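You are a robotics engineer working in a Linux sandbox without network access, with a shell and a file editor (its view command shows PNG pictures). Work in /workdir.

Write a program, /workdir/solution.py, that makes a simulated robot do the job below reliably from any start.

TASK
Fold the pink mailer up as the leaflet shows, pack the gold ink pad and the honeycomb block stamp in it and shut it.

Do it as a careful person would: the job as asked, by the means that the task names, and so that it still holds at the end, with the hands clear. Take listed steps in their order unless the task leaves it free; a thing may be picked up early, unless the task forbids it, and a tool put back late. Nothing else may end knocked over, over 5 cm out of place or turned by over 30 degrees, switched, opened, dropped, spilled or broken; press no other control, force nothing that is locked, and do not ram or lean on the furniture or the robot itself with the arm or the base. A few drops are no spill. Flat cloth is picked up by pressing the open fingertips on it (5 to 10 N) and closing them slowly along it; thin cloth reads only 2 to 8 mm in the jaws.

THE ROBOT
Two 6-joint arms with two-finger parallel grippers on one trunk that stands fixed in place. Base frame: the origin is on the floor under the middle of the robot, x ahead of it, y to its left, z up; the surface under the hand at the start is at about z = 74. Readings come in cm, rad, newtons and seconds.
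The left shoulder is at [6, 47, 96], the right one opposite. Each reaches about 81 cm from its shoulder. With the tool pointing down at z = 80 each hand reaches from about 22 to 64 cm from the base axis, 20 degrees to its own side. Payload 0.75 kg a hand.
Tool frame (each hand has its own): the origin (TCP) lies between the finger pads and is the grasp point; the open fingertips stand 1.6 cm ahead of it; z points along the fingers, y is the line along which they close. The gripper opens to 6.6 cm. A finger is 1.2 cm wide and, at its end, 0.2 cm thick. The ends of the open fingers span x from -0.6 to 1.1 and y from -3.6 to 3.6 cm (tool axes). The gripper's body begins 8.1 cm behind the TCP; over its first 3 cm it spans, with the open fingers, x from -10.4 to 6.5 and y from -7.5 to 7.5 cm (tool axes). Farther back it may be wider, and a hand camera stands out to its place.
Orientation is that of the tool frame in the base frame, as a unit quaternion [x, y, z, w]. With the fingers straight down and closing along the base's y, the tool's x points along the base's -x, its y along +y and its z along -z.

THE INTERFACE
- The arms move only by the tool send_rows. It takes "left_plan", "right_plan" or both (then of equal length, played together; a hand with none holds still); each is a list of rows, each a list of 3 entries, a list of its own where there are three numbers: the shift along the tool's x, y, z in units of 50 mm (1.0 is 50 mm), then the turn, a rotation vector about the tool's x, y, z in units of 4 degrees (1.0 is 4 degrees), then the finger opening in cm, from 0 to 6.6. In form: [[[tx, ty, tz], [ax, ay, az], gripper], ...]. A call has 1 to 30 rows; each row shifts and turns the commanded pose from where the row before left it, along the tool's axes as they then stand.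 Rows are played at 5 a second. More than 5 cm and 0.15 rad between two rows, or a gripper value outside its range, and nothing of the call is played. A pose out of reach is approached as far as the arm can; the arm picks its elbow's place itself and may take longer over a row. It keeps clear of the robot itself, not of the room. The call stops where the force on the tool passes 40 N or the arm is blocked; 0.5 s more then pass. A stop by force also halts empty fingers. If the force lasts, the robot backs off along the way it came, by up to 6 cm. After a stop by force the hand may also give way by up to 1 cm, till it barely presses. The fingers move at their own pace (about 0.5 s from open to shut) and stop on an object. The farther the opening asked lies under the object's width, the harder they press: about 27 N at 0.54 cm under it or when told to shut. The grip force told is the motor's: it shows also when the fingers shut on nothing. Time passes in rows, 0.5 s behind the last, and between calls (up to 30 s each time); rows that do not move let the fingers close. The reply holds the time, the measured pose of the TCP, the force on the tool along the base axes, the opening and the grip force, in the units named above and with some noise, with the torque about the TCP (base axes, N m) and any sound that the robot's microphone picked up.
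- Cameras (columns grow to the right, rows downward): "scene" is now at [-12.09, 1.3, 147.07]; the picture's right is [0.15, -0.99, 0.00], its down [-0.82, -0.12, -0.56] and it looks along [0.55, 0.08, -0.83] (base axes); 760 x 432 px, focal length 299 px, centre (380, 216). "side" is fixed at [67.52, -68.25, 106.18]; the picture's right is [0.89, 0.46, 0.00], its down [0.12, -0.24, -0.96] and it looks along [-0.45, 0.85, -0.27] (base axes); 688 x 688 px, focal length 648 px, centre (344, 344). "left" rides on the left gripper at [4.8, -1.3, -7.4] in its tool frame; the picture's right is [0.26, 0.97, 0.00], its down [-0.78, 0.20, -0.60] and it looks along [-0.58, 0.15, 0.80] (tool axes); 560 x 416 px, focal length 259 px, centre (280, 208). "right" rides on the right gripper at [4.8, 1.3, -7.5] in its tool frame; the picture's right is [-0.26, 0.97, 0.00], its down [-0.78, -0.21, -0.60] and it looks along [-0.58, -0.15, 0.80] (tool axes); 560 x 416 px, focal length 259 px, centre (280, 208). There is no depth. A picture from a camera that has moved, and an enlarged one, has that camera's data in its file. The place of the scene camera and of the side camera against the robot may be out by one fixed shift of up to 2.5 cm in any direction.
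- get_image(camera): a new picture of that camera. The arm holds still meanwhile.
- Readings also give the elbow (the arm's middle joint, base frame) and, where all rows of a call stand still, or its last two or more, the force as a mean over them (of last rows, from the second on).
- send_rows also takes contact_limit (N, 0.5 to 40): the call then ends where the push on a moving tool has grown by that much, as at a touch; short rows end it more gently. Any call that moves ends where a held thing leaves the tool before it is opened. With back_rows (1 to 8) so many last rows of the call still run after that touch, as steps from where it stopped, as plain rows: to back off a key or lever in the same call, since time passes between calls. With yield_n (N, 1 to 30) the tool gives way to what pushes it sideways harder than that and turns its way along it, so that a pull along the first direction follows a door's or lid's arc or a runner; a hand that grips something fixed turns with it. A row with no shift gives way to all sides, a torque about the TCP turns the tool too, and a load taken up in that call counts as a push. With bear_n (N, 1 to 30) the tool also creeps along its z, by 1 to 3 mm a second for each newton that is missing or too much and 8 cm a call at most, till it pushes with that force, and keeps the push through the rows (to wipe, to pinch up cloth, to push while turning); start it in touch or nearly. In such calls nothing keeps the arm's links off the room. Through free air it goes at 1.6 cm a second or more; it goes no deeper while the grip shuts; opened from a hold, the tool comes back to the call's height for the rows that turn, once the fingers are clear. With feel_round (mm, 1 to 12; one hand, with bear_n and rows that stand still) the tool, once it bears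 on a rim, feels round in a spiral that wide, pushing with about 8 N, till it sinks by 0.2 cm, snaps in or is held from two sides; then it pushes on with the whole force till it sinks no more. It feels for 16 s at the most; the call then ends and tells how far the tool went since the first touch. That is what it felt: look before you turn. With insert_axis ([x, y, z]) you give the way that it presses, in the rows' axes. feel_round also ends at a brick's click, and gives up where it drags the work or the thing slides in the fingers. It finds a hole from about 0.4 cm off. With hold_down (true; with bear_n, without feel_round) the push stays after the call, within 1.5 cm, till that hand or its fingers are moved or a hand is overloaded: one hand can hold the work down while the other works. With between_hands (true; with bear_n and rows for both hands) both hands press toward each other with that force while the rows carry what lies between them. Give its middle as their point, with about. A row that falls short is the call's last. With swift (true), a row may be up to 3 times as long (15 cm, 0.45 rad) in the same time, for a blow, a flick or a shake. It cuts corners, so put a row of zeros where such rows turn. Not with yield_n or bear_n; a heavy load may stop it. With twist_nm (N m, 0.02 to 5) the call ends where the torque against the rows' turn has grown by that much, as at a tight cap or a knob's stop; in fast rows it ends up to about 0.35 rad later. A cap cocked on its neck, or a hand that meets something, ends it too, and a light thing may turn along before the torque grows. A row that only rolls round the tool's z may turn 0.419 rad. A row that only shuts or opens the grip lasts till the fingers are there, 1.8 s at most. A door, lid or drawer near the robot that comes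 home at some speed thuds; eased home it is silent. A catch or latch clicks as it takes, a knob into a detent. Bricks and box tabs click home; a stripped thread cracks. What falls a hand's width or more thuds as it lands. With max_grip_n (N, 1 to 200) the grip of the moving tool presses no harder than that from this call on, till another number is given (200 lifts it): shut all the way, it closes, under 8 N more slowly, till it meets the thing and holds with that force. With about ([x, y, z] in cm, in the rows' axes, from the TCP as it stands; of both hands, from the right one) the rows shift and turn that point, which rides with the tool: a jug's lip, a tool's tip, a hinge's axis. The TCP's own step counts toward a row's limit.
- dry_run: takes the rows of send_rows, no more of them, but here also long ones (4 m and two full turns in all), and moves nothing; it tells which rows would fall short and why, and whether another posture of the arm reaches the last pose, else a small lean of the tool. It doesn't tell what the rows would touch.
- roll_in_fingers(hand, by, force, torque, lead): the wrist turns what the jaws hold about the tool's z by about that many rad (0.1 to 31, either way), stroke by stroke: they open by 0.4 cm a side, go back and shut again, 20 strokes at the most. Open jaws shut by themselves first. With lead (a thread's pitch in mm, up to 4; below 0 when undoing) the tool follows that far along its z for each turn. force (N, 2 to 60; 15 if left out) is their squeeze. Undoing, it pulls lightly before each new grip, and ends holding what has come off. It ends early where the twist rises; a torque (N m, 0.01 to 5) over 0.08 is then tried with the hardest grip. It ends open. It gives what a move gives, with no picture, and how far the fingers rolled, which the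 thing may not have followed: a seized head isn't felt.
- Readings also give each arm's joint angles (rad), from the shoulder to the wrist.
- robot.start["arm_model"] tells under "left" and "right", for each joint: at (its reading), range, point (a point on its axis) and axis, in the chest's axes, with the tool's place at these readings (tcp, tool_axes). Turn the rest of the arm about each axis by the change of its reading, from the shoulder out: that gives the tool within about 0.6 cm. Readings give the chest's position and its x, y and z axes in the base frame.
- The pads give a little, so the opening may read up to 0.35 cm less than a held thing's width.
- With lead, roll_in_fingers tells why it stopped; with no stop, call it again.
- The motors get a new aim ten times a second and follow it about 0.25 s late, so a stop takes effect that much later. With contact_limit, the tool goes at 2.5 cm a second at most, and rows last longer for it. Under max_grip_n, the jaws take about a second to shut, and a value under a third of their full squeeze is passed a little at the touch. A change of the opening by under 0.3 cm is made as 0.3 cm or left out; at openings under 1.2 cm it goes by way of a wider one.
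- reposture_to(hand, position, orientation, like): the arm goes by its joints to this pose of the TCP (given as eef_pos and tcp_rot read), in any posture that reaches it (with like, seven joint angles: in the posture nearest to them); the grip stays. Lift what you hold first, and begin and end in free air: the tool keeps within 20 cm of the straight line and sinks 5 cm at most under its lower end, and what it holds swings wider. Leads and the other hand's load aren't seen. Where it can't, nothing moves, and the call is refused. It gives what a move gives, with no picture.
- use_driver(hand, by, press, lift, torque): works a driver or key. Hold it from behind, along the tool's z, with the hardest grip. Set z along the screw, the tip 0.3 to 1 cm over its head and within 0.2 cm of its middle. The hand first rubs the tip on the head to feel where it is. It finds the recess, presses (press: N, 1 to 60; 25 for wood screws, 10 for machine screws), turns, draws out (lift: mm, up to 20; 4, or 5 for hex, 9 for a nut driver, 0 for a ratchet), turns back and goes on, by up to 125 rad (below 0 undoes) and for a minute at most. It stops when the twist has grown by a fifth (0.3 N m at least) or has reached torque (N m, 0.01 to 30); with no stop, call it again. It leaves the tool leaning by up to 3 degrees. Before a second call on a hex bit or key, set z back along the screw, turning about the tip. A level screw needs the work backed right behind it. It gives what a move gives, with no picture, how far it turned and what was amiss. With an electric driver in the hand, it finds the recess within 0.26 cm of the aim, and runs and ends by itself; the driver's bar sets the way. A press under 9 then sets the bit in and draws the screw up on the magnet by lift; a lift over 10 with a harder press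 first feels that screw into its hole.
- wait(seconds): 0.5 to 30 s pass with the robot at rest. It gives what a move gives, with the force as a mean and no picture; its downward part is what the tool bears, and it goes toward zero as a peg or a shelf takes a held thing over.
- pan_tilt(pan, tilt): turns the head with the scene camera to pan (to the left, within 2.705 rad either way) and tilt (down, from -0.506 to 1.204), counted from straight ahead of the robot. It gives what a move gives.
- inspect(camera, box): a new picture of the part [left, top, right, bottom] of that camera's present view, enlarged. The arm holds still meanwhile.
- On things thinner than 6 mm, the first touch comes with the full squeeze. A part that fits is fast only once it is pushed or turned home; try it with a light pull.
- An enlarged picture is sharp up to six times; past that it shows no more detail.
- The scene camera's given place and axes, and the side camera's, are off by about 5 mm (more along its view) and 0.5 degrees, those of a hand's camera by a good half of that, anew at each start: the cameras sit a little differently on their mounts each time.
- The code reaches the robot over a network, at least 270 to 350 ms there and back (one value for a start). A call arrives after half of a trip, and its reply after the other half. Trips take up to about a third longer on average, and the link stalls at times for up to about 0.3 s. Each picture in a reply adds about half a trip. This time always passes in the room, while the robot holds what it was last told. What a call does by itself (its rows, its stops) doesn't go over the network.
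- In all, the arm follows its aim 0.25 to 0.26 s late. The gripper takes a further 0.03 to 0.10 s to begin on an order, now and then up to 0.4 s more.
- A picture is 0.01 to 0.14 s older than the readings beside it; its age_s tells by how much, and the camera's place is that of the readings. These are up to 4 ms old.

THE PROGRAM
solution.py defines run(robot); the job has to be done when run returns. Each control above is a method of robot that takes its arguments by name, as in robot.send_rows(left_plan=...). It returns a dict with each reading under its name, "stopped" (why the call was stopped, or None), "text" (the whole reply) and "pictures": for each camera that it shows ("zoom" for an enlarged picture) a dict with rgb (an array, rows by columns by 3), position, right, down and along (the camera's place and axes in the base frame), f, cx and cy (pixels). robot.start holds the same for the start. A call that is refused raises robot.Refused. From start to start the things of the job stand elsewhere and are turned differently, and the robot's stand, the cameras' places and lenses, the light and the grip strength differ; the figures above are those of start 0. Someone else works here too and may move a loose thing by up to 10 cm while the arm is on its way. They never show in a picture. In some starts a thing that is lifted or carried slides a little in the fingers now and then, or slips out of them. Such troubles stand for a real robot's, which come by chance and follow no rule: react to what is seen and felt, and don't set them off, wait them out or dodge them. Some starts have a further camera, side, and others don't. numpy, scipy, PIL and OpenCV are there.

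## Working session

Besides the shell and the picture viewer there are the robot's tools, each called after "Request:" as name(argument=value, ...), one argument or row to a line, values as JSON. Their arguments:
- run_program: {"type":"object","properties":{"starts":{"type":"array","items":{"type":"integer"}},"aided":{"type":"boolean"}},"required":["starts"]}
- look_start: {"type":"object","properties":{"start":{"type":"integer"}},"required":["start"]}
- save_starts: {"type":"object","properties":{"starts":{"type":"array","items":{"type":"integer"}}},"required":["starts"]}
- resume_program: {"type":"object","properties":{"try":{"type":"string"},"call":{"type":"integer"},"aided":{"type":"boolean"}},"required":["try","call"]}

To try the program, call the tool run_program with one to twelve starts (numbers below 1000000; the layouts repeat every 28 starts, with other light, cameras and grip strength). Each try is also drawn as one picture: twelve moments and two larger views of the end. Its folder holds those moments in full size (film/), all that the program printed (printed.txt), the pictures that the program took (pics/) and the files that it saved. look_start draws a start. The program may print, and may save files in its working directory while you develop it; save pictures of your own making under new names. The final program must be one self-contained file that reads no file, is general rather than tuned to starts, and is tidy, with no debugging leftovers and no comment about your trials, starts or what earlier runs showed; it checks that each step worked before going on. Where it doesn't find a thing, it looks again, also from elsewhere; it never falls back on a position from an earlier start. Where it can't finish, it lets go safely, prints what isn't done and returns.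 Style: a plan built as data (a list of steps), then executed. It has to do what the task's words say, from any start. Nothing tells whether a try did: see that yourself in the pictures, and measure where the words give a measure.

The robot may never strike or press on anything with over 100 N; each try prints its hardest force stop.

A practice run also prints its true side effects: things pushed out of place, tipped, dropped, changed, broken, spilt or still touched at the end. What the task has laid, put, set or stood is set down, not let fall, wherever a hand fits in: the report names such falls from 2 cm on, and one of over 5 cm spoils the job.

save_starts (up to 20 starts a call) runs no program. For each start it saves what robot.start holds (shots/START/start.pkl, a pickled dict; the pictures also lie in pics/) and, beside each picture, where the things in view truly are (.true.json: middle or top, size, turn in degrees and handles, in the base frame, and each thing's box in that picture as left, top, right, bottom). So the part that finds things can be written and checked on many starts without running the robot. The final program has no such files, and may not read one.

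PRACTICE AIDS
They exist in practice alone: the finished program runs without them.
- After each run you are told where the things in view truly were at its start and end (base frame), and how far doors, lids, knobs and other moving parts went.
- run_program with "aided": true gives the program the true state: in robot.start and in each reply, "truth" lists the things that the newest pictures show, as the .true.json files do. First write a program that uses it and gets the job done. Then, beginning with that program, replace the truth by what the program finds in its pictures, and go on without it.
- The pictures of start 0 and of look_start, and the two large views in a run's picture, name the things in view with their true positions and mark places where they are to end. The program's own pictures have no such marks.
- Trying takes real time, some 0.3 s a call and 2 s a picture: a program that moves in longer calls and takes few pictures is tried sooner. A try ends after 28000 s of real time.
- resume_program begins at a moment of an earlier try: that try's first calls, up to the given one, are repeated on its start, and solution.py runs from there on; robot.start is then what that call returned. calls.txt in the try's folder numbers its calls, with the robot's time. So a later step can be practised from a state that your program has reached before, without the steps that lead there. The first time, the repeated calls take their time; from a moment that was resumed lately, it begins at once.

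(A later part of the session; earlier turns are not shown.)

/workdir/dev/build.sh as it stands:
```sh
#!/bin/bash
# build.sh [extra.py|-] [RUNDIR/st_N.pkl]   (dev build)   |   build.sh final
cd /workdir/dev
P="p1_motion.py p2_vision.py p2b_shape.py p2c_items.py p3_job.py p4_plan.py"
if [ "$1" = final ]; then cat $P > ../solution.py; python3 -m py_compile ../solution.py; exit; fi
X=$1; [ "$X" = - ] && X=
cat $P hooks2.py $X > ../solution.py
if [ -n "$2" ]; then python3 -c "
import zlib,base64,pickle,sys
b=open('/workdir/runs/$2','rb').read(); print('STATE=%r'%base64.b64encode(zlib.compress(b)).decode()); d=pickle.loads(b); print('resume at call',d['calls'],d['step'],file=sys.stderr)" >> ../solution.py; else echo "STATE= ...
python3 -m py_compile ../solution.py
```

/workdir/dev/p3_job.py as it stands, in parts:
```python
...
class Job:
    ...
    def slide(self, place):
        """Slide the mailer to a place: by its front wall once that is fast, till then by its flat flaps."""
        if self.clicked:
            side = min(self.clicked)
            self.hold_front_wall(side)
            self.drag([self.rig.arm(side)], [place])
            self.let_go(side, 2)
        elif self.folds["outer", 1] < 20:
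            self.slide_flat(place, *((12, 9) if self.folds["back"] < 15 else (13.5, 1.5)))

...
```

Request:
run_program(
  starts=[22,23,24,25,26,27],
  aided=true,
)

```text
start 22: the program ran to its end; ended at 1341 s after 974 calls; force stops 0; side effects: none; picture: runs/095_start22/film.png
truly, at the start (base frame, cm): pink mailer middle [33.8, -11.6, 74.1], turned -104.0 degrees; gold ink pad middle [37.1, 26.1, 74.9], turned -11.0 degrees; pink mailer inside top [34.2, -11.7, 74.3], turned -104.0 degrees; honeycomb block stamp middle [45.4, -35.6, 74.9], turned -175.0 degrees; pink mailer right outer wall middle [30.9, -23.6, 74.1], turned to -0.0 degrees (shut 90.0, open 0.0); pink mailer right back ear middle [39.6, -25.0, 74.1], turned to 0.0 degrees (shut 90.0, open 0.0); pink mailer right wall top middle [30.1, -26.9, 74.1], turned to 0.0 degrees (shut 90.0, open 0.0); pink mailer right inner wall middle [29.3, -30.1, 74.1], turned to 0.0 degrees (shut 90.0, open 0.0); pink mailer left front ear middle [28.1, 1.8, 74.1], turned to -0.0 degrees (shut 90.0, open 0.0); pink mailer back wall middle [42.5, -13.7, 74.1], turned to -0.0 degrees (shut 90.0, open 0.0); pink mailer left outer wall middle [36.8, 0.5, 74.1], turned to -0.0 degrees (shut 90.0, open 0.0); pink mailer right front ear middle [22.5, -20.7, 74.1], turned to -0.0 degrees (shut 90.0, open 0.0); pink mailer left wall top middle [37.6, 3.7, 74.1], turned to 0.0 degrees (shut 90.0, open 0.0); pink mailer left inner wall middle [38.4, 7.0, 74.1], turned to 0.0 degrees (shut 90.0, open 0.0); pink mailer right lid wing middle [48.7, -26.0, 74.1], turned to 0.0 degrees (shut 90.0, open 0.0); pink mailer front wall middle [25.2, -9.4, 74.1], turned to 0.0 degrees (shut 90.0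, open 0.0)
truly, at the end (base frame, cm): pink mailer middle [33.8, -3.8, 74.1], turned -87.0 degrees; gold ink pad middle [33.7, -0.3, 75.2], turned -87.0 degrees; pink mailer inside top [34.2, -3.8, 74.3], turned -87.0 degrees; honeycomb block stamp middle [33.9, -7.4, 75.2], turned -89.0 degrees; pink mailer right wall top middle [34.3, -12.8, 80.3], turned to 81.8 degrees (shut 90.0, open 0.0); pink mailer right front ear middle [31.0, -13.0, 77.1], turned to 89.5 degrees (shut 90.0, open 0.0); pink mailer right outer wall middle [34.3, -13.2, 77.2], turned to 89.6 degrees (shut 90.0, open 0.0); pink mailer right inner wall middle [34.3, -12.4, 77.3], turned to 97.4 degrees (shut 90.0, open 0.0); pink mailer right lid wing middle [34.3, -11.9, 77.8], turned to 93.7 degrees (shut 90.0, open 0.0); pink mailer right back ear middle [37.5, -12.6, 77.0], turned to 89.5 degrees (shut 90.0, open 0.0); pink mailer left wall top middle [33.3, 5.2, 80.3], turned to 80.9 degrees (shut 90.0, open 0.0); pink mailer left outer wall middle [33.3, 5.5, 77.2], turned to 89.6 degrees (shut 90.0, open 0.0); pink mailer lid middle [33.8, -3.8, 80.0], turned to 91.1 degrees (shut 90.0, open 0.0); pink mailer left front ear middle [30.0, 5.0, 77.1], turned to 89.5 degrees (shut 90.0, open 0.0); pink mailer left inner wall middle [33.3, 4.8, 77.4], turned to 98.4 degrees (shut 90.0, open 0.0); pink mailer left back ear middle [36.5, 5.4, 77.0], turned to 89.5 degrees (shut 90.0, open 0.0)
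truly, parts that move: pink mailer right outer wall turns from 90 (shut) to 0 (open) degrees: -0 at the start, -0.1 to 96.4 on the way, 89.6 at the end; pink mailer right back ear turns from 90 (shut) to 0 (open) degrees: 0 at the start, -12.2 to 142.2 on the way, 89.5 at the end; pink mailer right wall top turns from 90 (shut) to 0 (open) degrees: 0 at the start, 0 to 99.1 on the way, 81.8 at the end; pink mailer right inner wall turns from 90 (shut) to 0 (open) degrees: 0 at the start, 0 to 108 on the way, 97.4 at the end; pink mailer left front ear turns from 90 (shut) to 0 (open) degrees: -0 at the start, -19.4 to 156.8 on the way, 89.5 at the end; pink mailer back wall turns from 90 (shut) to 0 (open) degrees: -0 at the start, -0 to 131.7 on the way, 91.2 at the end; pink mailer left outer wall turns from 90 (shut) to 0 (open) degrees: -0 at the start, -0.1 to 90.4 on the way, 89.6 at the end; pink mailer right front ear turns from 90 (shut) to 0 (open) degrees: -0 at the start, -20.9 to 145.7 on the way, 89.5 at the end
ALL DONE | repeated: [] lid 91.1

start 23: the program ran to its end; ended at 1401 s after 957 calls; force stops 0; side effects: none; picture: runs/095_start23/film.png
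truly, at the start (base frame, cm): pink mailer middle [30.2, -8.0, 74.1], turned -53.0 degrees; gold ink pad middle [47.6, 22.6, 74.9], turned -143.0 degrees; pink mailer inside top [30.5, -7.8, 74.3], turned -53.0 degrees; honeycomb block stamp middle [47.8, -33.8, 74.9], turned -92.0 degrees; pink mailer left back ear middle [30.4, 6.6, 74.1], turned to 0.0 degrees (shut 90.0, open 0.0); pink mailer left lid wing middle [38.3, 11.0, 74.1], turned to 0.0 degrees (shut 90.0, open 0.0); pink mailer back wall middle [37.4, -2.7, 74.1], turned to -0.0 degrees (shut 90.0, open 0.0); pink mailer lid middle [44.5, 2.6, 74.1], turned to -0.0 degrees (shut 90.0, open 0.0); pink mailer left outer wall middle [22.9, 2.0, 74.1], turned to -0.0 degrees (shut 90.0, open 0.0); pink mailer left wall top middle [20.8, 4.7, 74.1], turned to 0.0 degrees (shut 90.0, open 0.0); pink mailer right front ear middle [30.0, -22.6, 74.1], turned to -0.0 degrees (shut 90.0, open 0.0); pink mailer left inner wall middle [18.9, 7.4, 74.1], turned to 0.0 degrees (shut 90.0, open 0.0); pink mailer right wall top middle [39.6, -20.7, 74.1], turned to 0.0 degrees (shut 90.0, open 0.0); pink mailer right inner wall middle [41.6, -23.4, 74.1], turned to 0.0 degrees (shut 90.0, open 0.0); pink mailer right outer wall middle [37.6, -18.0, 74.1], turned to -0.0 degrees (shut 90.0, open 0.0); pink mailer tuck flap middle [51.3, 7.6, 74.1], turned to -0.0 degrees (shut 90.0, open 0.0)
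truly, at the end (base frame, cm): pink mailer middle [33.5, -3.7, 74.1], turned -84.0 degrees; gold ink pad middle [33.7, 0.0, 75.2], turned 95.0 degrees; pink mailer inside top [33.9, -3.6, 74.3], turned -84.0 degrees; honeycomb block stamp middle [34.2, -7.1, 75.2], turned -84.0 degrees; pink mailer right wall top middle [34.5, -12.6, 80.3], turned to 81.8 degrees (shut 90.0, open 0.0); pink mailer right front ear middle [31.2, -13.0, 77.1], turned to 89.5 degrees (shut 90.0, open 0.0); pink mailer right outer wall middle [34.6, -13.0, 77.2], turned to 89.6 degrees (shut 90.0, open 0.0); pink mailer right inner wall middle [34.5, -12.3, 77.3], turned to 97.5 degrees (shut 90.0, open 0.0); pink mailer right lid wing middle [34.4, -11.6, 77.8], turned to 95.2 degrees (shut 90.0, open 0.0); pink mailer right back ear middle [37.7, -12.3, 77.0], turned to 89.5 degrees (shut 90.0, open 0.0); pink mailer left wall top middle [32.6, 5.3, 80.3], turned to 80.9 degrees (shut 90.0, open 0.0); pink mailer left outer wall middle [32.5, 5.6, 77.2], turned to 89.6 degrees (shut 90.0, open 0.0); pink mailer lid middle [33.6, -3.7, 80.0], turned to 91.1 degrees (shut 90.0, open 0.0); pink mailer left back ear middle [35.8, 5.6, 77.0], turned to 89.5 degrees (shut 90.0, open 0.0); pink mailer left front ear middle [29.3, 4.9, 77.1], turned to 89.5 degrees (shut 90.0, open 0.0); pink mailer left inner wall middle [32.6, 4.9, 77.4], turned to 98.4 degrees (shut 90.0, open 0.0)
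truly, parts that move: pink mailer left back ear turns from 90 (shut) to 0 (open) degrees: 0 at the start, -0.1 to 161.6 on the way, 89.5 at the end; pink mailer left lid wing turns from 90 (shut) to 0 (open) degrees: 0 at the start, -0.8 to 172 on the way, 95 at the end; pink mailer back wall turns from 90 (shut) to 0 (open) degrees: -0 at the start, -0 to 129 on the way, 91.2 at the end; pink mailer lid turns from 90 (shut) to 0 (open) degrees: -0 at the start, -3 to 91.1 on the way, 91.1 at the end; pink mailer left outer wall turns from 90 (shut) to 0 (open) degrees: -0 at the start, -0.1 to 90.4 on the way, 89.6 at the end; pink mailer left wall top turns from 90 (shut) to 0 (open) degrees: 0 at the start, 0 to 99 on the way, 80.9 at the end; pink mailer right front ear turns from 90 (shut) to 0 (open) degrees: -0 at the start, -22.9 to 144.7 on the way, 89.5 at the end; pink mailer left inner wall turns from 90 (shut) to 0 (open) degrees: 0 at the start, -0.1 to 110.3 on the way, 98.4 at the end
ALL DONE | repeated: [['slide the mailer to x = 27', 2], ['slide the mailer to x = 39', 2]] lid 91.1

start 24: the program ran to its end; ended at 1475 s after 1029 calls; force stops 0; side effects: none; picture: runs/095_start24/film.png
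truly, at the start (base frame, cm): pink mailer middle [31.8, 19.3, 74.1], turned -112.0 degrees; gold ink pad middle [36.3, 46.3, 74.9], turned -81.0 degrees; pink mailer inside top [32.2, 19.1, 74.3], turned -112.0 degrees; honeycomb block stamp middle [42.9, -21.5, 74.9], turned 142.0 degrees; pink mailer left inner wall middle [39.1, 37.0, 74.1], turned to 0.0 degrees (shut 90.0, open 0.0); pink mailer left wall top middle [37.9, 33.9, 74.1], turned to 0.0 degrees (shut 90.0, open 0.0); pink mailer left outer wall middle [36.6, 30.7, 74.1], turned to -0.0 degrees (shut 90.0, open 0.0); pink mailer right inner wall middle [24.6, 1.6, 74.1], turned to 0.0 degrees (shut 90.0, open 0.0); pink mailer left front ear middle [28.1, 33.4, 74.1], turned to -0.0 degrees (shut 90.0, open 0.0); pink mailer right wall top middle [25.8, 4.7, 74.1], turned to 0.0 degrees (shut 90.0, open 0.0); pink mailer right outer wall middle [27.1, 7.8, 74.1], turned to -0.0 degrees (shut 90.0, open 0.0); pink mailer right back ear middle [35.6, 5.2, 74.1], turned to 0.0 degrees (shut 90.0, open 0.0); pink mailer left back ear middle [44.4, 26.7, 74.1], turned to 0.0 degrees (shut 90.0, open 0.0); pink mailer right front ear middle [19.3, 11.9, 74.1], turned to -0.0 degrees (shut 90.0, open 0.0); pink mailer right lid wing middle [44.4, 2.8, 74.1], turned to 0.0 degrees (shut 90.0, open 0.0); pink mailer back wall middle [40.1, 15.9, 74.1], turned to -0.0 degrees (shut 90.0, open 0.0)
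truly, at the end (base frame, cm): pink mailer middle [34.5, -3.8, 74.1], turned -87.0 degrees; gold ink pad middle [34.9, -0.3, 75.2], turned -86.0 degrees; pink mailer inside top [34.9, -3.8, 74.3], turned -87.0 degrees; honeycomb block stamp middle [34.9, -7.3, 75.2], turned -87.0 degrees; pink mailer right wall top middle [35.0, -12.8, 80.3], turned to 82.7 degrees (shut 90.0, open 0.0); pink mailer right front ear middle [31.7, -13.0, 77.1], turned to 89.5 degrees (shut 90.0, open 0.0); pink mailer right outer wall middle [35.0, -13.2, 77.2], turned to 89.6 degrees (shut 90.0, open 0.0); pink mailer right inner wall middle [35.0, -12.5, 77.3], turned to 96.6 degrees (shut 90.0, open 0.0); pink mailer right lid wing middle [35.0, -11.8, 77.8], turned to 95.1 degrees (shut 90.0, open 0.0); pink mailer right back ear middle [38.2, -12.7, 77.0], turned to 89.5 degrees (shut 90.0, open 0.0); pink mailer left wall top middle [34.1, 5.2, 80.3], turned to 80.5 degrees (shut 90.0, open 0.0); pink mailer left outer wall middle [34.1, 5.5, 77.2], turned to 89.6 degrees (shut 90.0, open 0.0); pink mailer lid middle [34.6, -3.8, 80.0], turned to 91.1 degrees (shut 90.0, open 0.0); pink mailer left front ear middle [30.8, 5.0, 77.1], turned to 89.5 degrees (shut 90.0, open 0.0); pink mailer left inner wall middle [34.1, 4.8, 77.4], turned to 98.7 degrees (shut 90.0, open 0.0); pink mailer left back ear middle [37.3, 5.3, 77.0], turned to 89.5 degrees (shut 90.0, open 0.0)
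truly, parts that move: pink mailer left inner wall turns from 90 (shut) to 0 (open) degrees: 0 at the start, 0 to 108.6 on the way, 98.7 at the end; pink mailer left wall top turns from 90 (shut) to 0 (open) degrees: 0 at the start, 0 to 99.4 on the way, 80.5 at the end; pink mailer left outer wall turns from 90 (shut) to 0 (open) degrees: -0 at the start, -0.1 to 90.4 on the way, 89.6 at the end; pink mailer right inner wall turns from 90 (shut) to 0 (open) degrees: 0 at the start, 0 to 106.1 on the way, 96.6 at the end; pink mailer left front ear turns from 90 (shut) to 0 (open) degrees: -0 at the start, -20 to 153.9 on the way, 89.5 at the end; pink mailer right wall top turns from 90 (shut) to 0 (open) degrees: 0 at the start, 0 to 98.8 on the way, 82.7 at the end; pink mailer right outer wall turns from 90 (shut) to 0 (open) degrees: -0 at the start, -0.1 to 95.9 on the way, 89.6 at the end; pink mailer right back ear turns from 90 (shut) to 0 (open) degrees: 0 at the start, -13.2 to 142.5 on the way, 89.5 at the end
ALL DONE | repeated: [['move the honeycomb block stamp out of the way', 2], ['slide the mailer to x = 27', 2]] lid 91.1

start 25: the program ran to its end; ended at 1443 s after 954 calls; force stops 0; side effects: none; picture: runs/095_start25/film.png
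truly, at the start (base frame, cm): pink mailer middle [36.5, -8.2, 74.1], turned -109.0 degrees; gold ink pad middle [51.6, 23.6, 74.9], turned -27.0 degrees; pink mailer inside top [36.9, -8.3, 74.3], turned -109.0 degrees; honeycomb block stamp middle [51.0, -37.2, 74.9], turned 4.0 degrees; pink mailer left front ear middle [31.9, 5.6, 74.1], turned to -0.0 degrees (shut 90.0, open 0.0); pink mailer right outer wall middle [32.6, -19.9, 74.1], turned to -0.0 degrees (shut 90.0, open 0.0); pink mailer right front ear middle [24.5, -16.4, 74.1], turned to -0.0 degrees (shut 90.0, open 0.0); pink mailer right wall top middle [31.5, -23.1, 74.1], turned to 0.0 degrees (shut 90.0, open 0.0); pink mailer right inner wall middle [30.4, -26.3, 74.1], turned to 0.0 degrees (shut 90.0, open 0.0); pink mailer front wall middle [28.1, -5.3, 74.1], turned to 0.0 degrees (shut 90.0, open 0.0); pink mailer left outer wall middle [40.5, 3.6, 74.1], turned to -0.0 degrees (shut 90.0, open 0.0); pink mailer right back ear middle [41.2, -22.0, 74.1], turned to 0.0 degrees (shut 90.0, open 0.0); pink mailer left wall top middle [41.6, 6.8, 74.1], turned to 0.0 degrees (shut 90.0, open 0.0); pink mailer left inner wall middle [42.7, 9.9, 74.1], turned to 0.0 degrees (shut 90.0, open 0.0); pink mailer back wall middle [45.0, -11.0, 74.1], turned to -0.0 degrees (shut 90.0, open 0.0); pink mailer left back ear middle [48.6, 0.0, 74.1], turned to 0.0 degrees (shut 90.0, open 0.0)
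truly, at the end (base frame, cm): pink mailer middle [33.5, -4.3, 74.1], turned -86.0 degrees; gold ink pad middle [33.8, -0.9, 75.2], turned -87.0 degrees; pink mailer inside top [33.9, -4.2, 74.3], turned -86.0 degrees; honeycomb block stamp middle [34.0, -7.7, 75.2], turned 94.0 degrees; pink mailer right wall top middle [34.2, -13.3, 80.3], turned to 82.9 degrees (shut 90.0, open 0.0); pink mailer right front ear middle [30.9, -13.5, 77.1], turned to 89.5 degrees (shut 90.0, open 0.0); pink mailer right outer wall middle [34.2, -13.6, 77.2], turned to 89.6 degrees (shut 90.0, open 0.0); pink mailer right inner wall middle [34.1, -12.9, 77.3], turned to 96.4 degrees (shut 90.0, open 0.0); pink mailer right lid wing middle [34.1, -12.3, 77.8], turned to 95.1 degrees (shut 90.0, open 0.0); pink mailer right back ear middle [37.4, -13.0, 77.0], turned to 89.5 degrees (shut 90.0, open 0.0); pink mailer left wall top middle [32.8, 4.7, 80.3], turned to 80.4 degrees (shut 90.0, open 0.0); pink mailer lid middle [33.5, -4.3, 80.0], turned to 91.1 degrees (shut 90.0, open 0.0); pink mailer left outer wall middle [32.8, 5.0, 77.2], turned to 89.6 degrees (shut 90.0, open 0.0); pink mailer left front ear middle [29.5, 4.5, 77.1], turned to 89.5 degrees (shut 90.0, open 0.0); pink mailer left inner wall middle [32.8, 4.3, 77.4], turned to 98.9 degrees (shut 90.0, open 0.0); pink mailer left back ear middle [36.0, 5.0, 77.0], turned to 89.5 degrees (shut 90.0, open 0.0)
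truly, parts that move: pink mailer left front ear turns from 90 (shut) to 0 (open) degrees: -0 at the start, -18.1 to 151.9 on the way, 89.5 at the end; pink mailer right outer wall turns from 90 (shut) to 0 (open) degrees: -0 at the start, -0.1 to 92.2 on the way, 89.6 at the end; pink mailer right front ear turns from 90 (shut) to 0 (open) degrees: -0 at the start, -19.4 to 143.7 on the way, 89.5 at the end; pink mailer right wall top turns from 90 (shut) to 0 (open) degrees: 0 at the start, 0 to 98.6 on the way, 82.9 at the end; pink mailer right inner wall turns from 90 (shut) to 0 (open) degrees: 0 at the start, 0 to 108.1 on the way, 96.4 at the end; pink mailer front wall turns from 90 (shut) to 0 (open) degrees: 0 at the start, 0 to 143.5 on the way, 89.2 at the end; pink mailer left outer wall turns from 90 (shut) to 0 (open) degrees: -0 at the start, -0.1 to 90.4 on the way, 89.6 at the end; pink mailer right back ear turns from 90 (shut) to 0 (open) degrees: 0 at the start, -14.7 to 142.4 on the way, 89.5 at the end
ALL DONE | repeated: [] lid 91.1

start 26: the program ran to its end; ended at 1395 s after 964 calls; force stops 0; side effects: none; picture: runs/095_start26/film.png
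truly, at the start (base frame, cm): pink mailer middle [36.3, 9.0, 74.1], turned -75.0 degrees; gold ink pad middle [50.1, 33.1, 74.9], turned 103.0 degrees; pink mailer inside top [36.7, 9.1, 74.3], turned -75.0 degrees; honeycomb block stamp middle [41.5, -29.4, 74.9], turned -62.0 degrees; pink mailer right front ear middle [30.9, -4.5, 74.1], turned to -0.0 degrees (shut 90.0, open 0.0); pink mailer front wall middle [27.7, 6.7, 74.1], turned to 0.0 degrees (shut 90.0, open 0.0); pink mailer right outer wall middle [39.6, -3.0, 74.1], turned to -0.0 degrees (shut 90.0, open 0.0); pink mailer right wall top middle [40.5, -6.2, 74.1], turned to 0.0 degrees (shut 90.0, open 0.0); pink mailer left wall top middle [32.2, 24.2, 74.1], turned to 0.0 degrees (shut 90.0, open 0.0); pink mailer left inner wall middle [31.3, 27.4, 74.1], turned to 0.0 degrees (shut 90.0, open 0.0); pink mailer left outer wall middle [33.1, 21.0, 74.1], turned to -0.0 degrees (shut 90.0, open 0.0); pink mailer right inner wall middle [41.4, -9.4, 74.1], turned to 0.0 degrees (shut 90.0, open 0.0); pink mailer left back ear middle [41.8, 22.5, 74.1], turned to 0.0 degrees (shut 90.0, open 0.0); pink mailer left front ear middle [24.8, 17.9, 74.1], turned to -0.0 degrees (shut 90.0, open 0.0); pink mailer right back ear middle [47.9, 0.1, 74.1], turned to 0.0 degrees (shut 90.0, open 0.0); pink mailer left lid wing middle [50.8, 23.8, 74.1], turned to 0.0 degrees (shut 90.0, open 0.0)
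truly, at the end (base frame, cm): pink mailer middle [34.7, -4.4, 74.1], turned -87.0 degrees; gold ink pad middle [35.4, -0.8, 75.2], turned 95.0 degrees; pink mailer inside top [35.1, -4.4, 74.3], turned -87.0 degrees; honeycomb block stamp middle [34.8, -7.7, 75.2], turned 93.0 degrees; pink mailer right wall top middle [35.2, -13.4, 80.3], turned to 82.1 degrees (shut 90.0, open 0.0); pink mailer right front ear middle [31.9, -13.6, 77.1], turned to 89.5 degrees (shut 90.0, open 0.0); pink mailer right outer wall middle [35.3, -13.8, 77.2], turned to 89.6 degrees (shut 90.0, open 0.0); pink mailer right inner wall middle [35.2, -13.0, 77.3], turned to 97.2 degrees (shut 90.0, open 0.0); pink mailer right lid wing middle [35.2, -12.4, 77.8], turned to 96.0 degrees (shut 90.0, open 0.0); pink mailer right back ear middle [38.4, -13.2, 77.0], turned to 89.5 degrees (shut 90.0, open 0.0); pink mailer left wall top middle [34.3, 4.6, 80.3], turned to 80.5 degrees (shut 90.0, open 0.0); pink mailer lid middle [34.8, -4.4, 80.0], turned to 91.1 degrees (shut 90.0, open 0.0); pink mailer left outer wall middle [34.2, 4.9, 77.2], turned to 89.6 degrees (shut 90.0, open 0.0); pink mailer left front ear middle [30.9, 4.4, 77.1], turned to 89.5 degrees (shut 90.0, open 0.0); pink mailer front wall middle [28.8, -4.7, 77.2], turned to 89.1 degrees (shut 90.0, open 0.0); pink mailer tuck flap middle [29.1, -4.7, 77.1], turned to 88.5 degrees (shut 90.0, open 0.0)
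truly, parts that move: pink mailer right front ear turns from 90 (shut) to 0 (open) degrees: -0 at the start, -19.8 to 150 on the way, 89.5 at the end; pink mailer front wall turns from 90 (shut) to 0 (open) degrees: 0 at the start, 0 to 143.5 on the way, 89.1 at the end; pink mailer right outer wall turns from 90 (shut) to 0 (open) degrees: -0 at the start, -0.1 to 95.1 on the way, 89.6 at the end; pink mailer right wall top turns from 90 (shut) to 0 (open) degrees: 0 at the start, 0 to 97.7 on the way, 82.1 at the end; pink mailer left wall top turns from 90 (shut) to 0 (open) degrees: 0 at the start, 0 to 99 on the way, 80.5 at the end; pink mailer left inner wall turns from 90 (shut) to 0 (open) degrees: 0 at the start, -0.1 to 107.9 on the way, 98.7 at the end; pink mailer left outer wall turns from 90 (shut) to 0 (open) degrees: -0 at the start, -0.1 to 90.4 on the way, 89.6 at the end; pink mailer right inner wall turns from 90 (shut) to 0 (open) degrees: 0 at the start, 0 to 107.1 on the way, 97.2 at the end
ALL DONE | repeated: [] lid 91.1

start 27: the program ran to its end; ended at 1354 s after 924 calls; force stops 0; side effects: none; picture: runs/095_start27/film.png
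truly, at the start (base frame, cm): pink mailer middle [29.8, 3.5, 74.1], turned -56.0 degrees; gold ink pad middle [33.8, 34.5, 74.9], turned 130.0 degrees; pink mailer inside top [30.1, 3.8, 74.3], turned -56.0 degrees; honeycomb block stamp middle [42.4, -25.8, 74.9], turned -135.0 degrees; pink mailer left lid wing middle [38.8, 22.2, 74.1], turned to 0.0 degrees (shut 90.0, open 0.0); pink mailer right outer wall middle [36.7, -6.8, 74.1], turned to -0.0 degrees (shut 90.0, open 0.0); pink mailer right wall top middle [38.5, -9.6, 74.1], turned to 0.0 degrees (shut 90.0, open 0.0); pink mailer right front ear middle [28.9, -11.0, 74.1], turned to -0.0 degrees (shut 90.0, open 0.0); pink mailer right inner wall middle [40.4, -12.3, 74.1], turned to 0.0 degrees (shut 90.0, open 0.0); pink mailer lid middle [44.5, 13.4, 74.1], turned to -0.0 degrees (shut 90.0, open 0.0); pink mailer tuck flap middle [51.5, 18.1, 74.1], turned to -0.0 degrees (shut 90.0, open 0.0); pink mailer left back ear middle [30.6, 18.1, 74.1], turned to 0.0 degrees (shut 90.0, open 0.0); pink mailer right back ear middle [43.5, -1.2, 74.1], turned to 0.0 degrees (shut 90.0, open 0.0); pink mailer back wall middle [37.2, 8.5, 74.1], turned to -0.0 degrees (shut 90.0, open 0.0); pink mailer front wall middle [22.3, -1.4, 74.1], turned to 0.0 degrees (shut 90.0, open 0.0); pink mailer right lid wing middle [50.4, 4.8, 74.1], turned to 0.0 degrees (shut 90.0, open 0.0)
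truly, at the end (base frame, cm): pink mailer middle [34.3, -3.5, 74.1], turned -86.0 degrees; gold ink pad middle [34.2, -0.1, 75.2], turned 94.0 degrees; pink mailer inside top [34.7, -3.5, 74.3], turned -86.0 degrees; honeycomb block stamp middle [34.3, -7.0, 75.2], turned -86.0 degrees; pink mailer right wall top middle [35.0, -12.5, 80.3], turned to 82.5 degrees (shut 90.0, open 0.0); pink mailer right front ear middle [31.6, -12.8, 77.1], turned to 89.5 degrees (shut 90.0, open 0.0); pink mailer right outer wall middle [35.0, -12.8, 77.2], turned to 89.6 degrees (shut 90.0, open 0.0); pink mailer right inner wall middle [34.9, -12.1, 77.3], turned to 96.7 degrees (shut 90.0, open 0.0); pink mailer right lid wing middle [34.9, -11.5, 77.8], turned to 95.1 degrees (shut 90.0, open 0.0); pink mailer right back ear middle [38.2, -12.3, 77.0], turned to 89.5 degrees (shut 90.0, open 0.0); pink mailer left wall top middle [33.6, 5.5, 80.3], turned to 80.8 degrees (shut 90.0, open 0.0); pink mailer left outer wall middle [33.6, 5.8, 77.2], turned to 89.6 degrees (shut 90.0, open 0.0); pink mailer left front ear middle [30.3, 5.2, 77.1], turned to 89.5 degrees (shut 90.0, open 0.0); pink mailer left inner wall middle [33.7, 5.1, 77.4], turned to 98.5 degrees (shut 90.0, open 0.0); pink mailer lid middle [34.3, -3.5, 80.0], turned to 91.1 degrees (shut 90.0, open 0.0); pink mailer left back ear middle [36.8, 5.7, 77.0], turned to 89.5 degrees (shut 90.0, open 0.0)
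truly, parts that move: pink mailer left lid wing turns from 90 (shut) to 0 (open) degrees: 0 at the start, 0 to 172 on the way, 96.1 at the end; pink mailer right outer wall turns from 90 (shut) to 0 (open) degrees: -0 at the start, -0.1 to 92.2 on the way, 89.6 at the end; pink mailer right wall top turns from 90 (shut) to 0 (open) degrees: 0 at the start, 0 to 97.7 on the way, 82.5 at the end; pink mailer right front ear turns from 90 (shut) to 0 (open) degrees: -0 at the start, -19.1 to 145.1 on the way, 89.5 at the end; pink mailer right inner wall turns from 90 (shut) to 0 (open) degrees: 0 at the start, -1 to 109.2 on the way, 96.7 at the end; pink mailer lid turns from 90 (shut) to 0 (open) degrees: -0 at the start, -6.7 to 91.1 on the way, 91.1 at the end; pink mailer tuck flap turns from 90 (shut) to 0 (open) degrees: -0 at the start, -0 to 116.9 on the way, 88.5 at the end; pink mailer left back ear turns from 90 (shut) to 0 (open) degrees: 0 at the start, -0.1 to 155.6 on the way, 89.5 at the end
ALL DONE | repeated: [] lid 91.1
```

```bash
cd /workdir/dev; mkdir -p bak095; cp p1_motion.py p2*.py p3_job.py p4_plan.py bak095/; for s in 22 23 24 25 26 27; do echo -n "$s: "; ./s.sh 095_start$s | sed -E 's/MIS( R(be|fe|wing) -?[0-9]+\/-?[0-9]+)+//g; s/\[[0-9]+\] heard: click, click//g' | tr '|' '\n' | grep -E "slide|NOT|ERR|!|MIS|q0|\[[0-9]+\] |side lid|stand" | sed -E 's/^ [0-9]+ //; s/\[[-0-9, ]*$//' | tr '\n' '|' | cut -c1-900; echo; done; grep -h -B3 -A1 "Could not move" ../runs/095_start24/dev.txt | cut -c1-170; grep -h "ITEM.*floor 0.3" ../runs/09[125]_start*/dev.txt | awk '{printf "%s%s ", substr($3,1,1),$4}'; ls /workdir
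```

```text
22: slide 27 [27.5 0.1 -86.6] |slide 39 [39.4 0.1 -87.4] |slide 41 [41 -0.2 -86.5] |stand long walls up B=60 F=76 |roll right side Rout=90 Rtop=81 Rin=99 B=87 F=90 MIS Lfe 76/63  |pack pad [673] stopped in row 6 (left hand): the held thing left the tool; the command !stopped in row 6 (left hand): the held thing left the tool; the commanded pose is now the NOT |slide 41 [40.9 0.4 -87.2] |slide 34 [33.9 -3.5 -87.9] |shut lid [33.9 -4.1 -86.6] side lid 90 true 91.1 [-0.1 0 0.9] |

23: slide 27 [26.6 -1.3 -85.6] NOT |slide 27 [26.9 -0.3 -89.8] |slide 39 [26.8 0.1 -88.6] !left hand would fall short: row 1 (row 1: the arm would meet the robot's body; short by 0 NOT |slide 39 [39.1 -0.1 -84.9] |slide 41 [40.9 -0.1 -87] |stand long walls up B=57 F=78 NOT |slide 34 [33.9 -3.3 -86.2] |shut lid [33.6 -3.8 -83.6] side lid 90 true 91.1 [0.1 0.1 0.8] |

24: move stamp !the honeycomb block stamp is not where it was NOT |slide 27 [26.9 1.7 -92.8] NOT |slide 27 [27.3 0.4 -91.5] |slide 39 [39.4 -0.2 -89.8] |slide 41 [40.1 0 -89.4]  |stand long walls up B=60 F=78 |pack stamp [774] stopped in row 5 (right hand): the held thing left the tool; the comman !stopped in row 5 (right hand): the held thing left the tool; the commanded pose is now the NOT |slide 41 [41.2 0.2 -86.9] |slide 34 [34.1 -3.4 -87.7] |shut lid [34.4 -3.8 -86.9] side lid 90 true 91.1 [0 0 0.3] |

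25: slide 27 [26.9 1.4 -87.5] |slide 39 [39.3 -0.1 -83.6] |slide 41 [41.2 0.2 -86.8] |stand long walls up B=59 F=78 |roll left side Lout=90 Ltop=81 Lin=99 B=88 F=91 [658] stopped in row 5 (left hand): the held thing left the tool; the command  |slide 34 [34.2 -3.3 -87.6] |shut lid [34 -4 -85.1] side lid 90 true 91.1 [0 -0.1 0.6] |

26: slide 27 [27 -0.5 -93] |slide 39 [39.7 -0.1 -87.8] |slide 41 [41.3 0 -87.6] |stand long walls up B=60 F=76 |slide 41 [41.3 0.1 -87.3]  |slide 34 [34.2 -3.4 -88.1]  |shut lid [34.4 -3.8 -87.1]  side lid 90 true 91.1 [0 -0.2 1.1] |

27: slide 27 [27.3 -0.9 -88.7] |slide 39 [39.6 0.1 -87] |slide 41 [41 0.2 -87.5] |stand long walls up B=63 F=76 |slide 34 [34 -3.4 -87.2]  |shut lid [34 -3.6 -85.8]  side lid 90 true 91.1 [0.1 0 0.2] |

  144 pick |  | 31.8 19.3 74.1 -112 t0 r[33.5 25.6  3.8] e[-0.1 -0.2 -0.2] F[0 1 3] w6.61
  146 pick |  | 31.8 19.3 74.1 -112 t0 r[33.7 25.5  3.9] e[ 0.1 -0.5 -0.2] F[ 7 -4  1] w6.61
 ITEM 148 honey q0.32 [  36.9  -19.5 -158. ] floor 0.0 ('true', [38.3, -18.9, 74.9], 143.0, 0, True)
Could not move the honeycomb block stamp out of the way: the honeycomb block stamp is not where it was
  150 back_off |  | 31.8 19.3 74.1 -112 t0 r[31.1 25.9 11.7] e[-0.  -0.4 -0.8] F[-1  1 -4] w6.61
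gq0.60 hq0.59 gq0.58 hq0.58 gq0.62 hq0.59 gq0.53 hq0.61 gq0.54 hq0.59 gq0.58 hq0.69 gq0.60 hq0.66 gq0.58 hq0.61 gq0.53 hq0.65 gq0.52 hq0.63 gq0.50 gq0.56 hq0.72 gq0.63 hq0.62 gq0.63 hq0.60 gq0.63 hq0.67 gq0.57 hq0.66 gq0.58 hq0.57 NOTES.md
__pycache__
dev
pics
runs
shots
solution.py
start0
```

```bash
cd /workdir/dev; sed -i 's/else (13.5, 1.5)))/else (13.5, 3.5)))/' p3_job.py; python3 mock.py 2 | grep -v "\[\]"
cat p2_vision.py p2c_items.py
```

```text
# ---------------------------------------------------------------- the mailer's shape
# Its frame: origin under the middle of the bottom panel, x toward the right side wall, y toward the lid.

CARD = 0.3
HALF_LENGTH, HALF_WIDTH, HEIGHT = 9.32, 5.9, 6.1      # between creases
EAR_X, EAR_END = 9.0, 14.4
TOP_X, INNER_X, SIDE_END = 15.43, 16.11, 21.97
WING_X, WING_END = 8.2, 13.35
LID_Y, TUCK_Y, TUCK_END = 12.0, 23.46, 28.75


def mirrored(half):
    """A polygon from its right half."""
    return np.array(list(half) + [(-x, y) for x, y in half[::-1] if x], float)


FRONT_EDGE = [(0, -10.87), (0.54, -11.01), (0.94, -11.41), (1.08, -11.95), (EAR_X, -11.95)]
EAR_EDGE = [(EAR_X, 6.1), (14.1, 6.15), (EAR_END, 6.45), (EAR_END, 10.25), (12.0, 11.55), (EAR_X, 11.8)]
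WING_EDGE = [(WING_X, 12.25), (9.35, 12.6), (10.75, 13.5), (12.15, 15.25), (WING_END, 17.3), (WING_END, 21.1),
             (WING_X, 22.9)]
TUCK_EDGE = [(7.75, TUCK_Y), (7.75, 27.0), (7.3, 28.2), (6.1, TUCK_END)]
SIDE_EDGE = [(15.42, 6.02), (15.42, 5.67), (16.1, 5.67), (SIDE_END, 5.38)]
OUTLINE = mirrored(FRONT_EDGE + [(x, -y) for x, y in EAR_EDGE[:0:-1]] + [(x, -y) for x, y in SIDE_EDGE]
                   + SIDE_EDGE[::-1] + EAR_EDGE[1:] + WING_EDGE + [(WING_X, TUCK_Y)] + TUCK_EDGE)
SLOTS = [np.array([(-0.22, -1.22), (-0.22, 1.22), (0.22, 1.22), (0.22, -1.22)]) + (x, y)
         for x in (-8.68, 8.68) for y in (-3.12, 3.12)]


def flap_table():
    """For each flap: its parent, a point of its crease, the crease's direction, and its outline when flat."""
    def band(half, near, far):
        return [(-half, near), (half, near), (half, far), (-half, far)]

    table = {"back": (None, (0, HALF_WIDTH), (1, 0), band(EAR_X, HALF_WIDTH, LID_Y)),
             "front": (None, (0, -HALF_WIDTH), (-1, 0), mirrored(FRONT_EDGE + [(EAR_X, -HALF_WIDTH)])),
             "lid": ("back", (0, LID_Y), (1, 0), band(WING_X, LID_Y, TUCK_Y)),
             "tuck": ("lid", (0, TUCK_Y), (1, 0), mirrored(TUCK_EDGE))}
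    for side in (-1, 1):
        for name, parent, x, outline in [
                ("back ear", "back", EAR_X, EAR_EDGE),
                ("front ear", "front", EAR_X, [(x, -y) for x, y in EAR_EDGE]),
                ("wing", "lid", WING_X, WING_EDGE),
                ("outer", None, HALF_LENGTH, [point[::-1] for point in band(6.02, HALF_LENGTH, TOP_X)]),
                ("top", ("outer", side), TOP_X, [point[::-1] for point in band(5.67, TOP_X, INNER_X)]),
                ("inner", ("top", side), INNER_X, [(INNER_X, -5.67), (SIDE_END, -5.38), (SIDE_END, 5.38),
                                                   (INNER_X, 5.67)])]:
            table[name, side] = (parent, (side * x, 0), (0, -side), np.array(outline) * (side, 1))
    return table


FLAPS = flap_table()
BOTTOM = np.array([(-1, -1), (1, -1), (1, 1), (-1, 1)]) * (HALF_LENGTH, HALF_WIDTH)


def hinged(folds):
    """For each flap the turn and shift that take it from flat to its place, with creases folded by these degrees."""
    places = {None: (np.eye(3), np.zeros(3))}
    for name, (parent, point, direction, _) in FLAPS.items():
        axes, shift = places[parent]
        point = np.r_[point, CARD / 2]
        rotation = turn(np.r_[direction, 0] * np.radians(folds.get(name, 0)))
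        places[name] = (axes @ rotation, axes @ (point - rotation @ point) + shift)
    return places


def panels(folds):
    """The corners of every panel (None: the bottom) in the mailer's frame."""
    return {name: lifted(FLAPS[name][3] if name else BOTTOM, CARD / 2) @ axes.T + shift
            for name, (axes, shift) in hinged(folds).items()}


def rim_points(polygons, spacing):
    """Points along anticlockwise polygons, and the outward direction at each."""
    points, outward = [], []
    for polygon in polygons:
        for a, b in zip(polygon, np.roll(polygon, -1, 0)):
            length = np.linalg.norm(b - a)
            count = int((length - 0.2) / spacing)
            for part in (np.arange(count) + 0.5) / max(count, 1):
                points.append(a + part * (b - a))
                outward.append(np.array([b[1] - a[1], a[0] - b[0]]) / length)
    return np.array(points), np.array(outward)


def lifted(points, height):
    return np.c_[points, np.full(len(points), height)]


RIM, RIM_OUTWARD = rim_points([OUTLINE] + SLOTS, 0.4)
FIELD = np.mgrid[-26:26:0.9, -16:33:0.9].reshape(2, -1).T
FIELD_DEPTH = np.array([cv2.pointPolygonTest(OUTLINE.astype(np.float32), tuple(p), True) for p in FIELD])
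FIELD, FIELD_SIDE = FIELD[np.abs(FIELD_DEPTH) < 4], np.sign(FIELD_DEPTH[np.abs(FIELD_DEPTH) < 4])


# ---------------------------------------------------------------- pictures

class Camera(namedtuple("Camera", "position axes f centre")):
    """A pinhole camera; the columns of `axes` are the picture's right, down and along."""

    @classmethod
    def of(cls, picture):
        axes = np.array([picture["right"], picture["down"], picture["along"]], float).T
        return cls(np.array(picture["position"], float), axes, picture["f"], np.array([picture["cx"], picture["cy"]]))

    def project(self, points):
        local = (points - self.position) @ self.axes
        return self.centre + self.f * local[..., :2] / np.maximum(local[..., 2:], 1e-3)

    def on_level(self, pixels, height):
        """The points at a height that show at these pixels."""
        rays = (np.asarray(pixels, float) - self.centre) / self.f @ self.axes[:, :2].T + self.axes[:, 2]
        return self.position + rays * (height - self.position[2]) / rays[..., 2:]

    def moved(self, change, pivot):
        """Shifted by change[:3] and turned by change[3:] about a pivot."""
        rotation = turn(change[3:])
        return self._replace(position=rotation @ (self.position - pivot) + pivot + change[:3],
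                             axes=rotation @ self.axes)


class Colours:
    """Where a picture shows pink card and where the wooden table."""

    def __init__(self, rgb):
        self.rgb = rgb
        smooth = cv2.GaussianBlur(rgb.astype(np.float32), (0, 0), 0.8) + 4
        red, blue = np.log(smooth[..., 0] / smooth[..., 1]), np.log(smooth[..., 2] / smooth[..., 1])
        self.light = smooth.mean(-1)
        self.pink = (red + blue > 0.2) & (red > 0.18) & (self.light > 45)
        self.wood = (red + blue < 0.05) & (red - blue > 0.25) & (self.light > 40)
        self.pinkness = smooth @ np.float32([1, -2, 1])
        self.table_light = np.median(self.light[self.wood]) if self.wood.any() else 120

    def within(self, pixels, margin):
        return ((pixels > margin) & (pixels < np.array(self.rgb.shape[1::-1]) - margin)).all(-1)


def sample(image, pixels):
    return map_coordinates(image.astype(np.float32, copy=False), [pixels[..., 1] - 0.5, pixels[..., 0] - 0.5], order=1)


# Points of the blank's rim (its frame), where each was seen, and the direction across the rim in the picture.
Sighting = namedtuple("Sighting", "points pixels across")


def sight_rim(colours, camera, frame, reach):
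    """Find the flat blank's rim within `reach` pixels of where the camera should show it."""
    def shown(points):
        return camera.project(frame.world(lifted(points, CARD)))

    expected = shown(RIM)
    along = shown(RIM + 0.05 * RIM_OUTWARD[:, ::-1] * [-1, 1]) - expected
    across = along[:, ::-1] * [1, -1] / (np.linalg.norm(along, axis=1)[:, None] + 1e-9)
    across *= np.sign((across * (shown(RIM + 0.05 * RIM_OUTWARD) - expected)).sum(1))[:, None]
    steps = np.arange(-reach - 5, reach + 5.01, 0.5)
    lines = expected[:, None] + across[:, None] * steps[:, None]
    pink, wood, level = (sample(image, lines) for image in (colours.pink, colours.wood, colours.pinkness))
    found = np.full(len(RIM), np.nan)
    for i in np.flatnonzero(colours.within(expected, 4)):
        ends = [j for j in np.flatnonzero((pink[i, :-1] >= 0.5) & (pink[i, 1:] < 0.5))
                if 8 <= j < len(steps) - 10 and pink[i, j - 4:j].min() > 0.5 and wood[i, j + 1:j + 16].max() > 0.5]
        if ends:
            j = min(ends, key=lambda end: abs(steps[end]))
            half = (level[i, j - 7:j - 3].mean() + level[i, j + 3:j + 7].mean()) / 2
            for k in range(j - 5, j + 5):
                if level[i, k] >= half > level[i, k + 1]:
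                    found[i] = steps[k] + 0.5 * (level[i, k] - half) / (level[i, k] - level[i, k + 1])
                    break
    seen = ~np.isnan(found)
    return Sighting(lifted(RIM[seen], CARD), expected[seen] + across[seen] * found[seen, None], across[seen])


def misfit(sighting, camera, frame):
    return ((camera.project(frame.world(sighting.points)) - sighting.pixels) * sighting.across).sum(1)


def match_blank(colours, camera, frame, pivot, doubt):
    """The sighting of the flat blank by a camera whose place is in doubt by so much (3 shifts, 3 turns)."""
    votes = cv2.GaussianBlur(colours.pink.astype(np.float32) - colours.wood, (0, 0), 2)
    field = frame.world(lifted(FIELD, CARD))

    def conflict(guess):
        pixels = camera.moved(guess * doubt, pivot).project(field)
        agreement = sample(votes, pixels) * FIELD_SIDE
        return np.maximum(-agreement, 0).sum() - 0.03 * np.maximum(agreement, 0).sum() + 0.5 * guess @ guess

    guesses = sorted(np.random.default_rng(0).normal(size=(200, 6)), key=conflict)[:2] + [np.zeros(6)]
    guess = min((minimize(conflict, g, method="Powell", options={"xtol": 0.02, "ftol": 1e-3}) for g in guesses),
                key=lambda result: result.fun).x
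    for reach in (14, 8, 4, 3):
        sighting = sight_rim(colours, camera.moved(guess * doubt, pivot), frame, reach)
        if len(sighting.points) < 60:
            return None
        fit = least_squares(lambda g: np.r_[misfit(sighting, camera.moved(g * doubt, pivot), frame), 0.3 * g],
                            guess, loss="soft_l1" if reach > 4 else "cauchy", f_scale=max(0.5, reach / 6))
        guess = fit.x
    return sighting if np.median(np.abs(fit.fun[:-6])) < 0.8 else None


def search_blank(colours, camera):
    """Roughly where the flat blank lies, with its lid away from the robot, or None."""
    cells = np.mgrid[-5:95:0.5, -60:60:0.5].transpose(1, 2, 0)
    pixels = camera.project(np.concatenate([cells, np.full(cells.shape[:2] + (1,), TABLE)], -1))
    votes = sample(colours.pink.astype(np.float32) - colours.wood, pixels)
    best = (0, None)
    for yaw in np.arange(-165, -14, 3):
        shape = np.zeros((130, 130), np.float32)
        corners = (OUTLINE @ about("z", yaw)[:2, :2].T * 2 + 65)[:, ::-1]
        cv2.fillPoly(shape, [np.round(corners).astype(np.int32)], 1)
        scores = cv2.matchTemplate(votes, 2 * shape - cv2.dilate(shape, np.ones((9, 9))), cv2.TM_CCORR)
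        row, column = np.unravel_index(scores.argmax(), scores.shape)
        if scores.max() / shape.sum() > best[0]:
            best = (scores.max() / shape.sum(), Frame(*cells[row + 65, column + 65], yaw))
    return best[1] if best[0] > 0.6 else None


# ---------------------------------------------------------------- calibration

# A picture of the flat blank: by which arm's camera (None: the scene camera), at which joint readings, the camera
# as it was told, and what it showed.
View = namedtuple("View", "arm angles camera sighting")


def hand_camera(arm, angles, told, offset, mount):
    """Where a hand's camera truly is."""
    read_tcp, read_axes, _ = arm.forward(angles)
    tcp, axes, _ = arm.forward(angles + offset)
    return told._replace(position=tcp + axes @ (read_axes.T @ (told.position - read_tcp) + mount[:3]),
                         axes=axes @ turn(mount[3:]) @ read_axes.T @ told.axes)


def calibrate(arms, views, rough):
    """Set the arms' joint offsets and camera mounts. Gives the scene camera's error, the blank's place and the misfit."""
    doubt = np.r_[np.tile(np.r_[np.radians([1.5, 0.7, 0.7, 3, 2, 3]), [0.3] * 3, [0.005] * 3], 2),
                  [1.5] * 3, [0.009] * 3, 3, 3, 5]

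    def unpack(guess):
        values = guess * doubt
        return dict(zip(arms, values[:24].reshape(2, 2, 6))), values[24:30], Frame(*(values[30:] + rough))

    def misfits(guess):
        errors, scene, frame = unpack(guess)
        cameras = [hand_camera(v.arm, v.angles, v.camera, *errors[v.arm]) if v.arm
                   else v.camera.moved(scene, v.camera.position) for v in views]
        return np.concatenate([misfit(v.sighting, camera, frame)[::2] for v, camera in zip(views, cameras)] + [1.5 * guess])

    fit = least_squares(misfits, np.zeros(len(doubt)), loss="soft_l1", max_nfev=25, ftol=1e-4)
    errors, scene, frame = unpack(fit.x)
    for arm in arms:
        arm.target = arm.target + errors[arm][0] - arm.offset
        arm.offset, arm.mount = errors[arm]
    return scene, frame, np.median(np.abs(fit.fun))


# ---------------------------------------------------------------- the things to pack

def black_label(points):
    """How dark the ink pad's top is at these points of it."""
    return (np.abs(points) < (2.4, 3.8)).all(-1)


def honeycomb(points):
    """How dark the stamp's top is at these points of it."""
    waves = sum(np.cos(points @ polar(4 * np.pi / (1.39 * np.sqrt(3)), angle)) for angle in (30, 90, 150))
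    return (waves < -0.6) * (np.abs(points) < (2.3, 3.3)).all(-1)


# A thing's frame has its x along the short sides. Its print is darker than what lies round it within `span`.
Item = namedtuple("Item", "name side width length height slot print span contrast margin")
PAD = Item("gold ink pad", -1, 5.4, 8.2, 1.8, 3.0, black_label, 7.0, 0.9, 0.1)
STAMP = Item("honeycomb block stamp", 1, 5.0, 7.0, 1.9, 3.3, honeycomb, 0.8, 0.3, -0.2)


def match_item(item, rgb, camera, centre, reach, floor=0.0):
    """Where a thing lies within reach of a point, and how well its print matches there (1 at best)."""
    cell, half = 0.1, 50
    steps = np.arange(-reach - half * cell, reach + half * cell, cell)
    cells = np.stack(np.meshgrid(centre[0] + steps, centre[1] + steps, [TABLE + floor + item.height], indexing="ij"), -1)
    view = cv2.remap(cv2.GaussianBlur(rgb[..., 0].astype(np.float32), (0, 0), 0.6),
                     np.float32(camera.project(cells[:, :, 0]) - 0.5), None, cv2.INTER_LINEAR, borderValue=128)
    view = np.log(cv2.GaussianBlur(view, (0, 0), 0.8) + 8)
    dark = np.minimum(cv2.morphologyEx(view, cv2.MORPH_BLACKHAT, np.ones((int(item.span / cell) | 1,) * 2)), item.contrast)
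    _, regions, sizes, _ = cv2.connectedComponentsWithStats(np.uint8(view < np.median(view) - 0.7))
    dark[(regions > 0) & (sizes[regions, cv2.CC_STAT_AREA] * cell ** 2 > 50)] = 0       # fingers, shadows
    grid = np.moveaxis(np.mgrid[-half:half + 1, -half:half + 1], 0, -1) * cell

    def match(yaw):
        points = grid @ about("z", yaw)[:2, :2]
        top = np.float32((np.abs(points) < np.array([item.width, item.length]) / 2 + item.margin).all(-1))
        pattern = cv2.GaussianBlur(np.float32(item.print(points)), (0, 0), 0.8)
        pattern = top * (pattern - pattern[top > 0].mean())
        total, mean, square = (cv2.matchTemplate(image, mask, cv2.TM_CCORR) for image, mask in (
            (dark, pattern / np.linalg.norm(pattern)), (dark, top / top.sum()), (dark ** 2, top / top.sum())))
        likeness = total / np.sqrt(top.sum() * (np.maximum(square - mean ** 2, 0) + (0.1 * item.contrast) ** 2))
        best = np.unravel_index((likeness * np.abs(total)).argmax(), total.shape)
        return likeness[best] * abs(total[best]), Frame(*cells[best[0] + half, best[1] + half, 0, :2], yaw), likeness[best]

    rough = sorted(map(match, np.arange(-180, 0, 4)))[-3:]
    return max(match(place.yaw + change) for _, place, _ in rough for change in (-2, -1, 0, 1, 2))[1:]
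```

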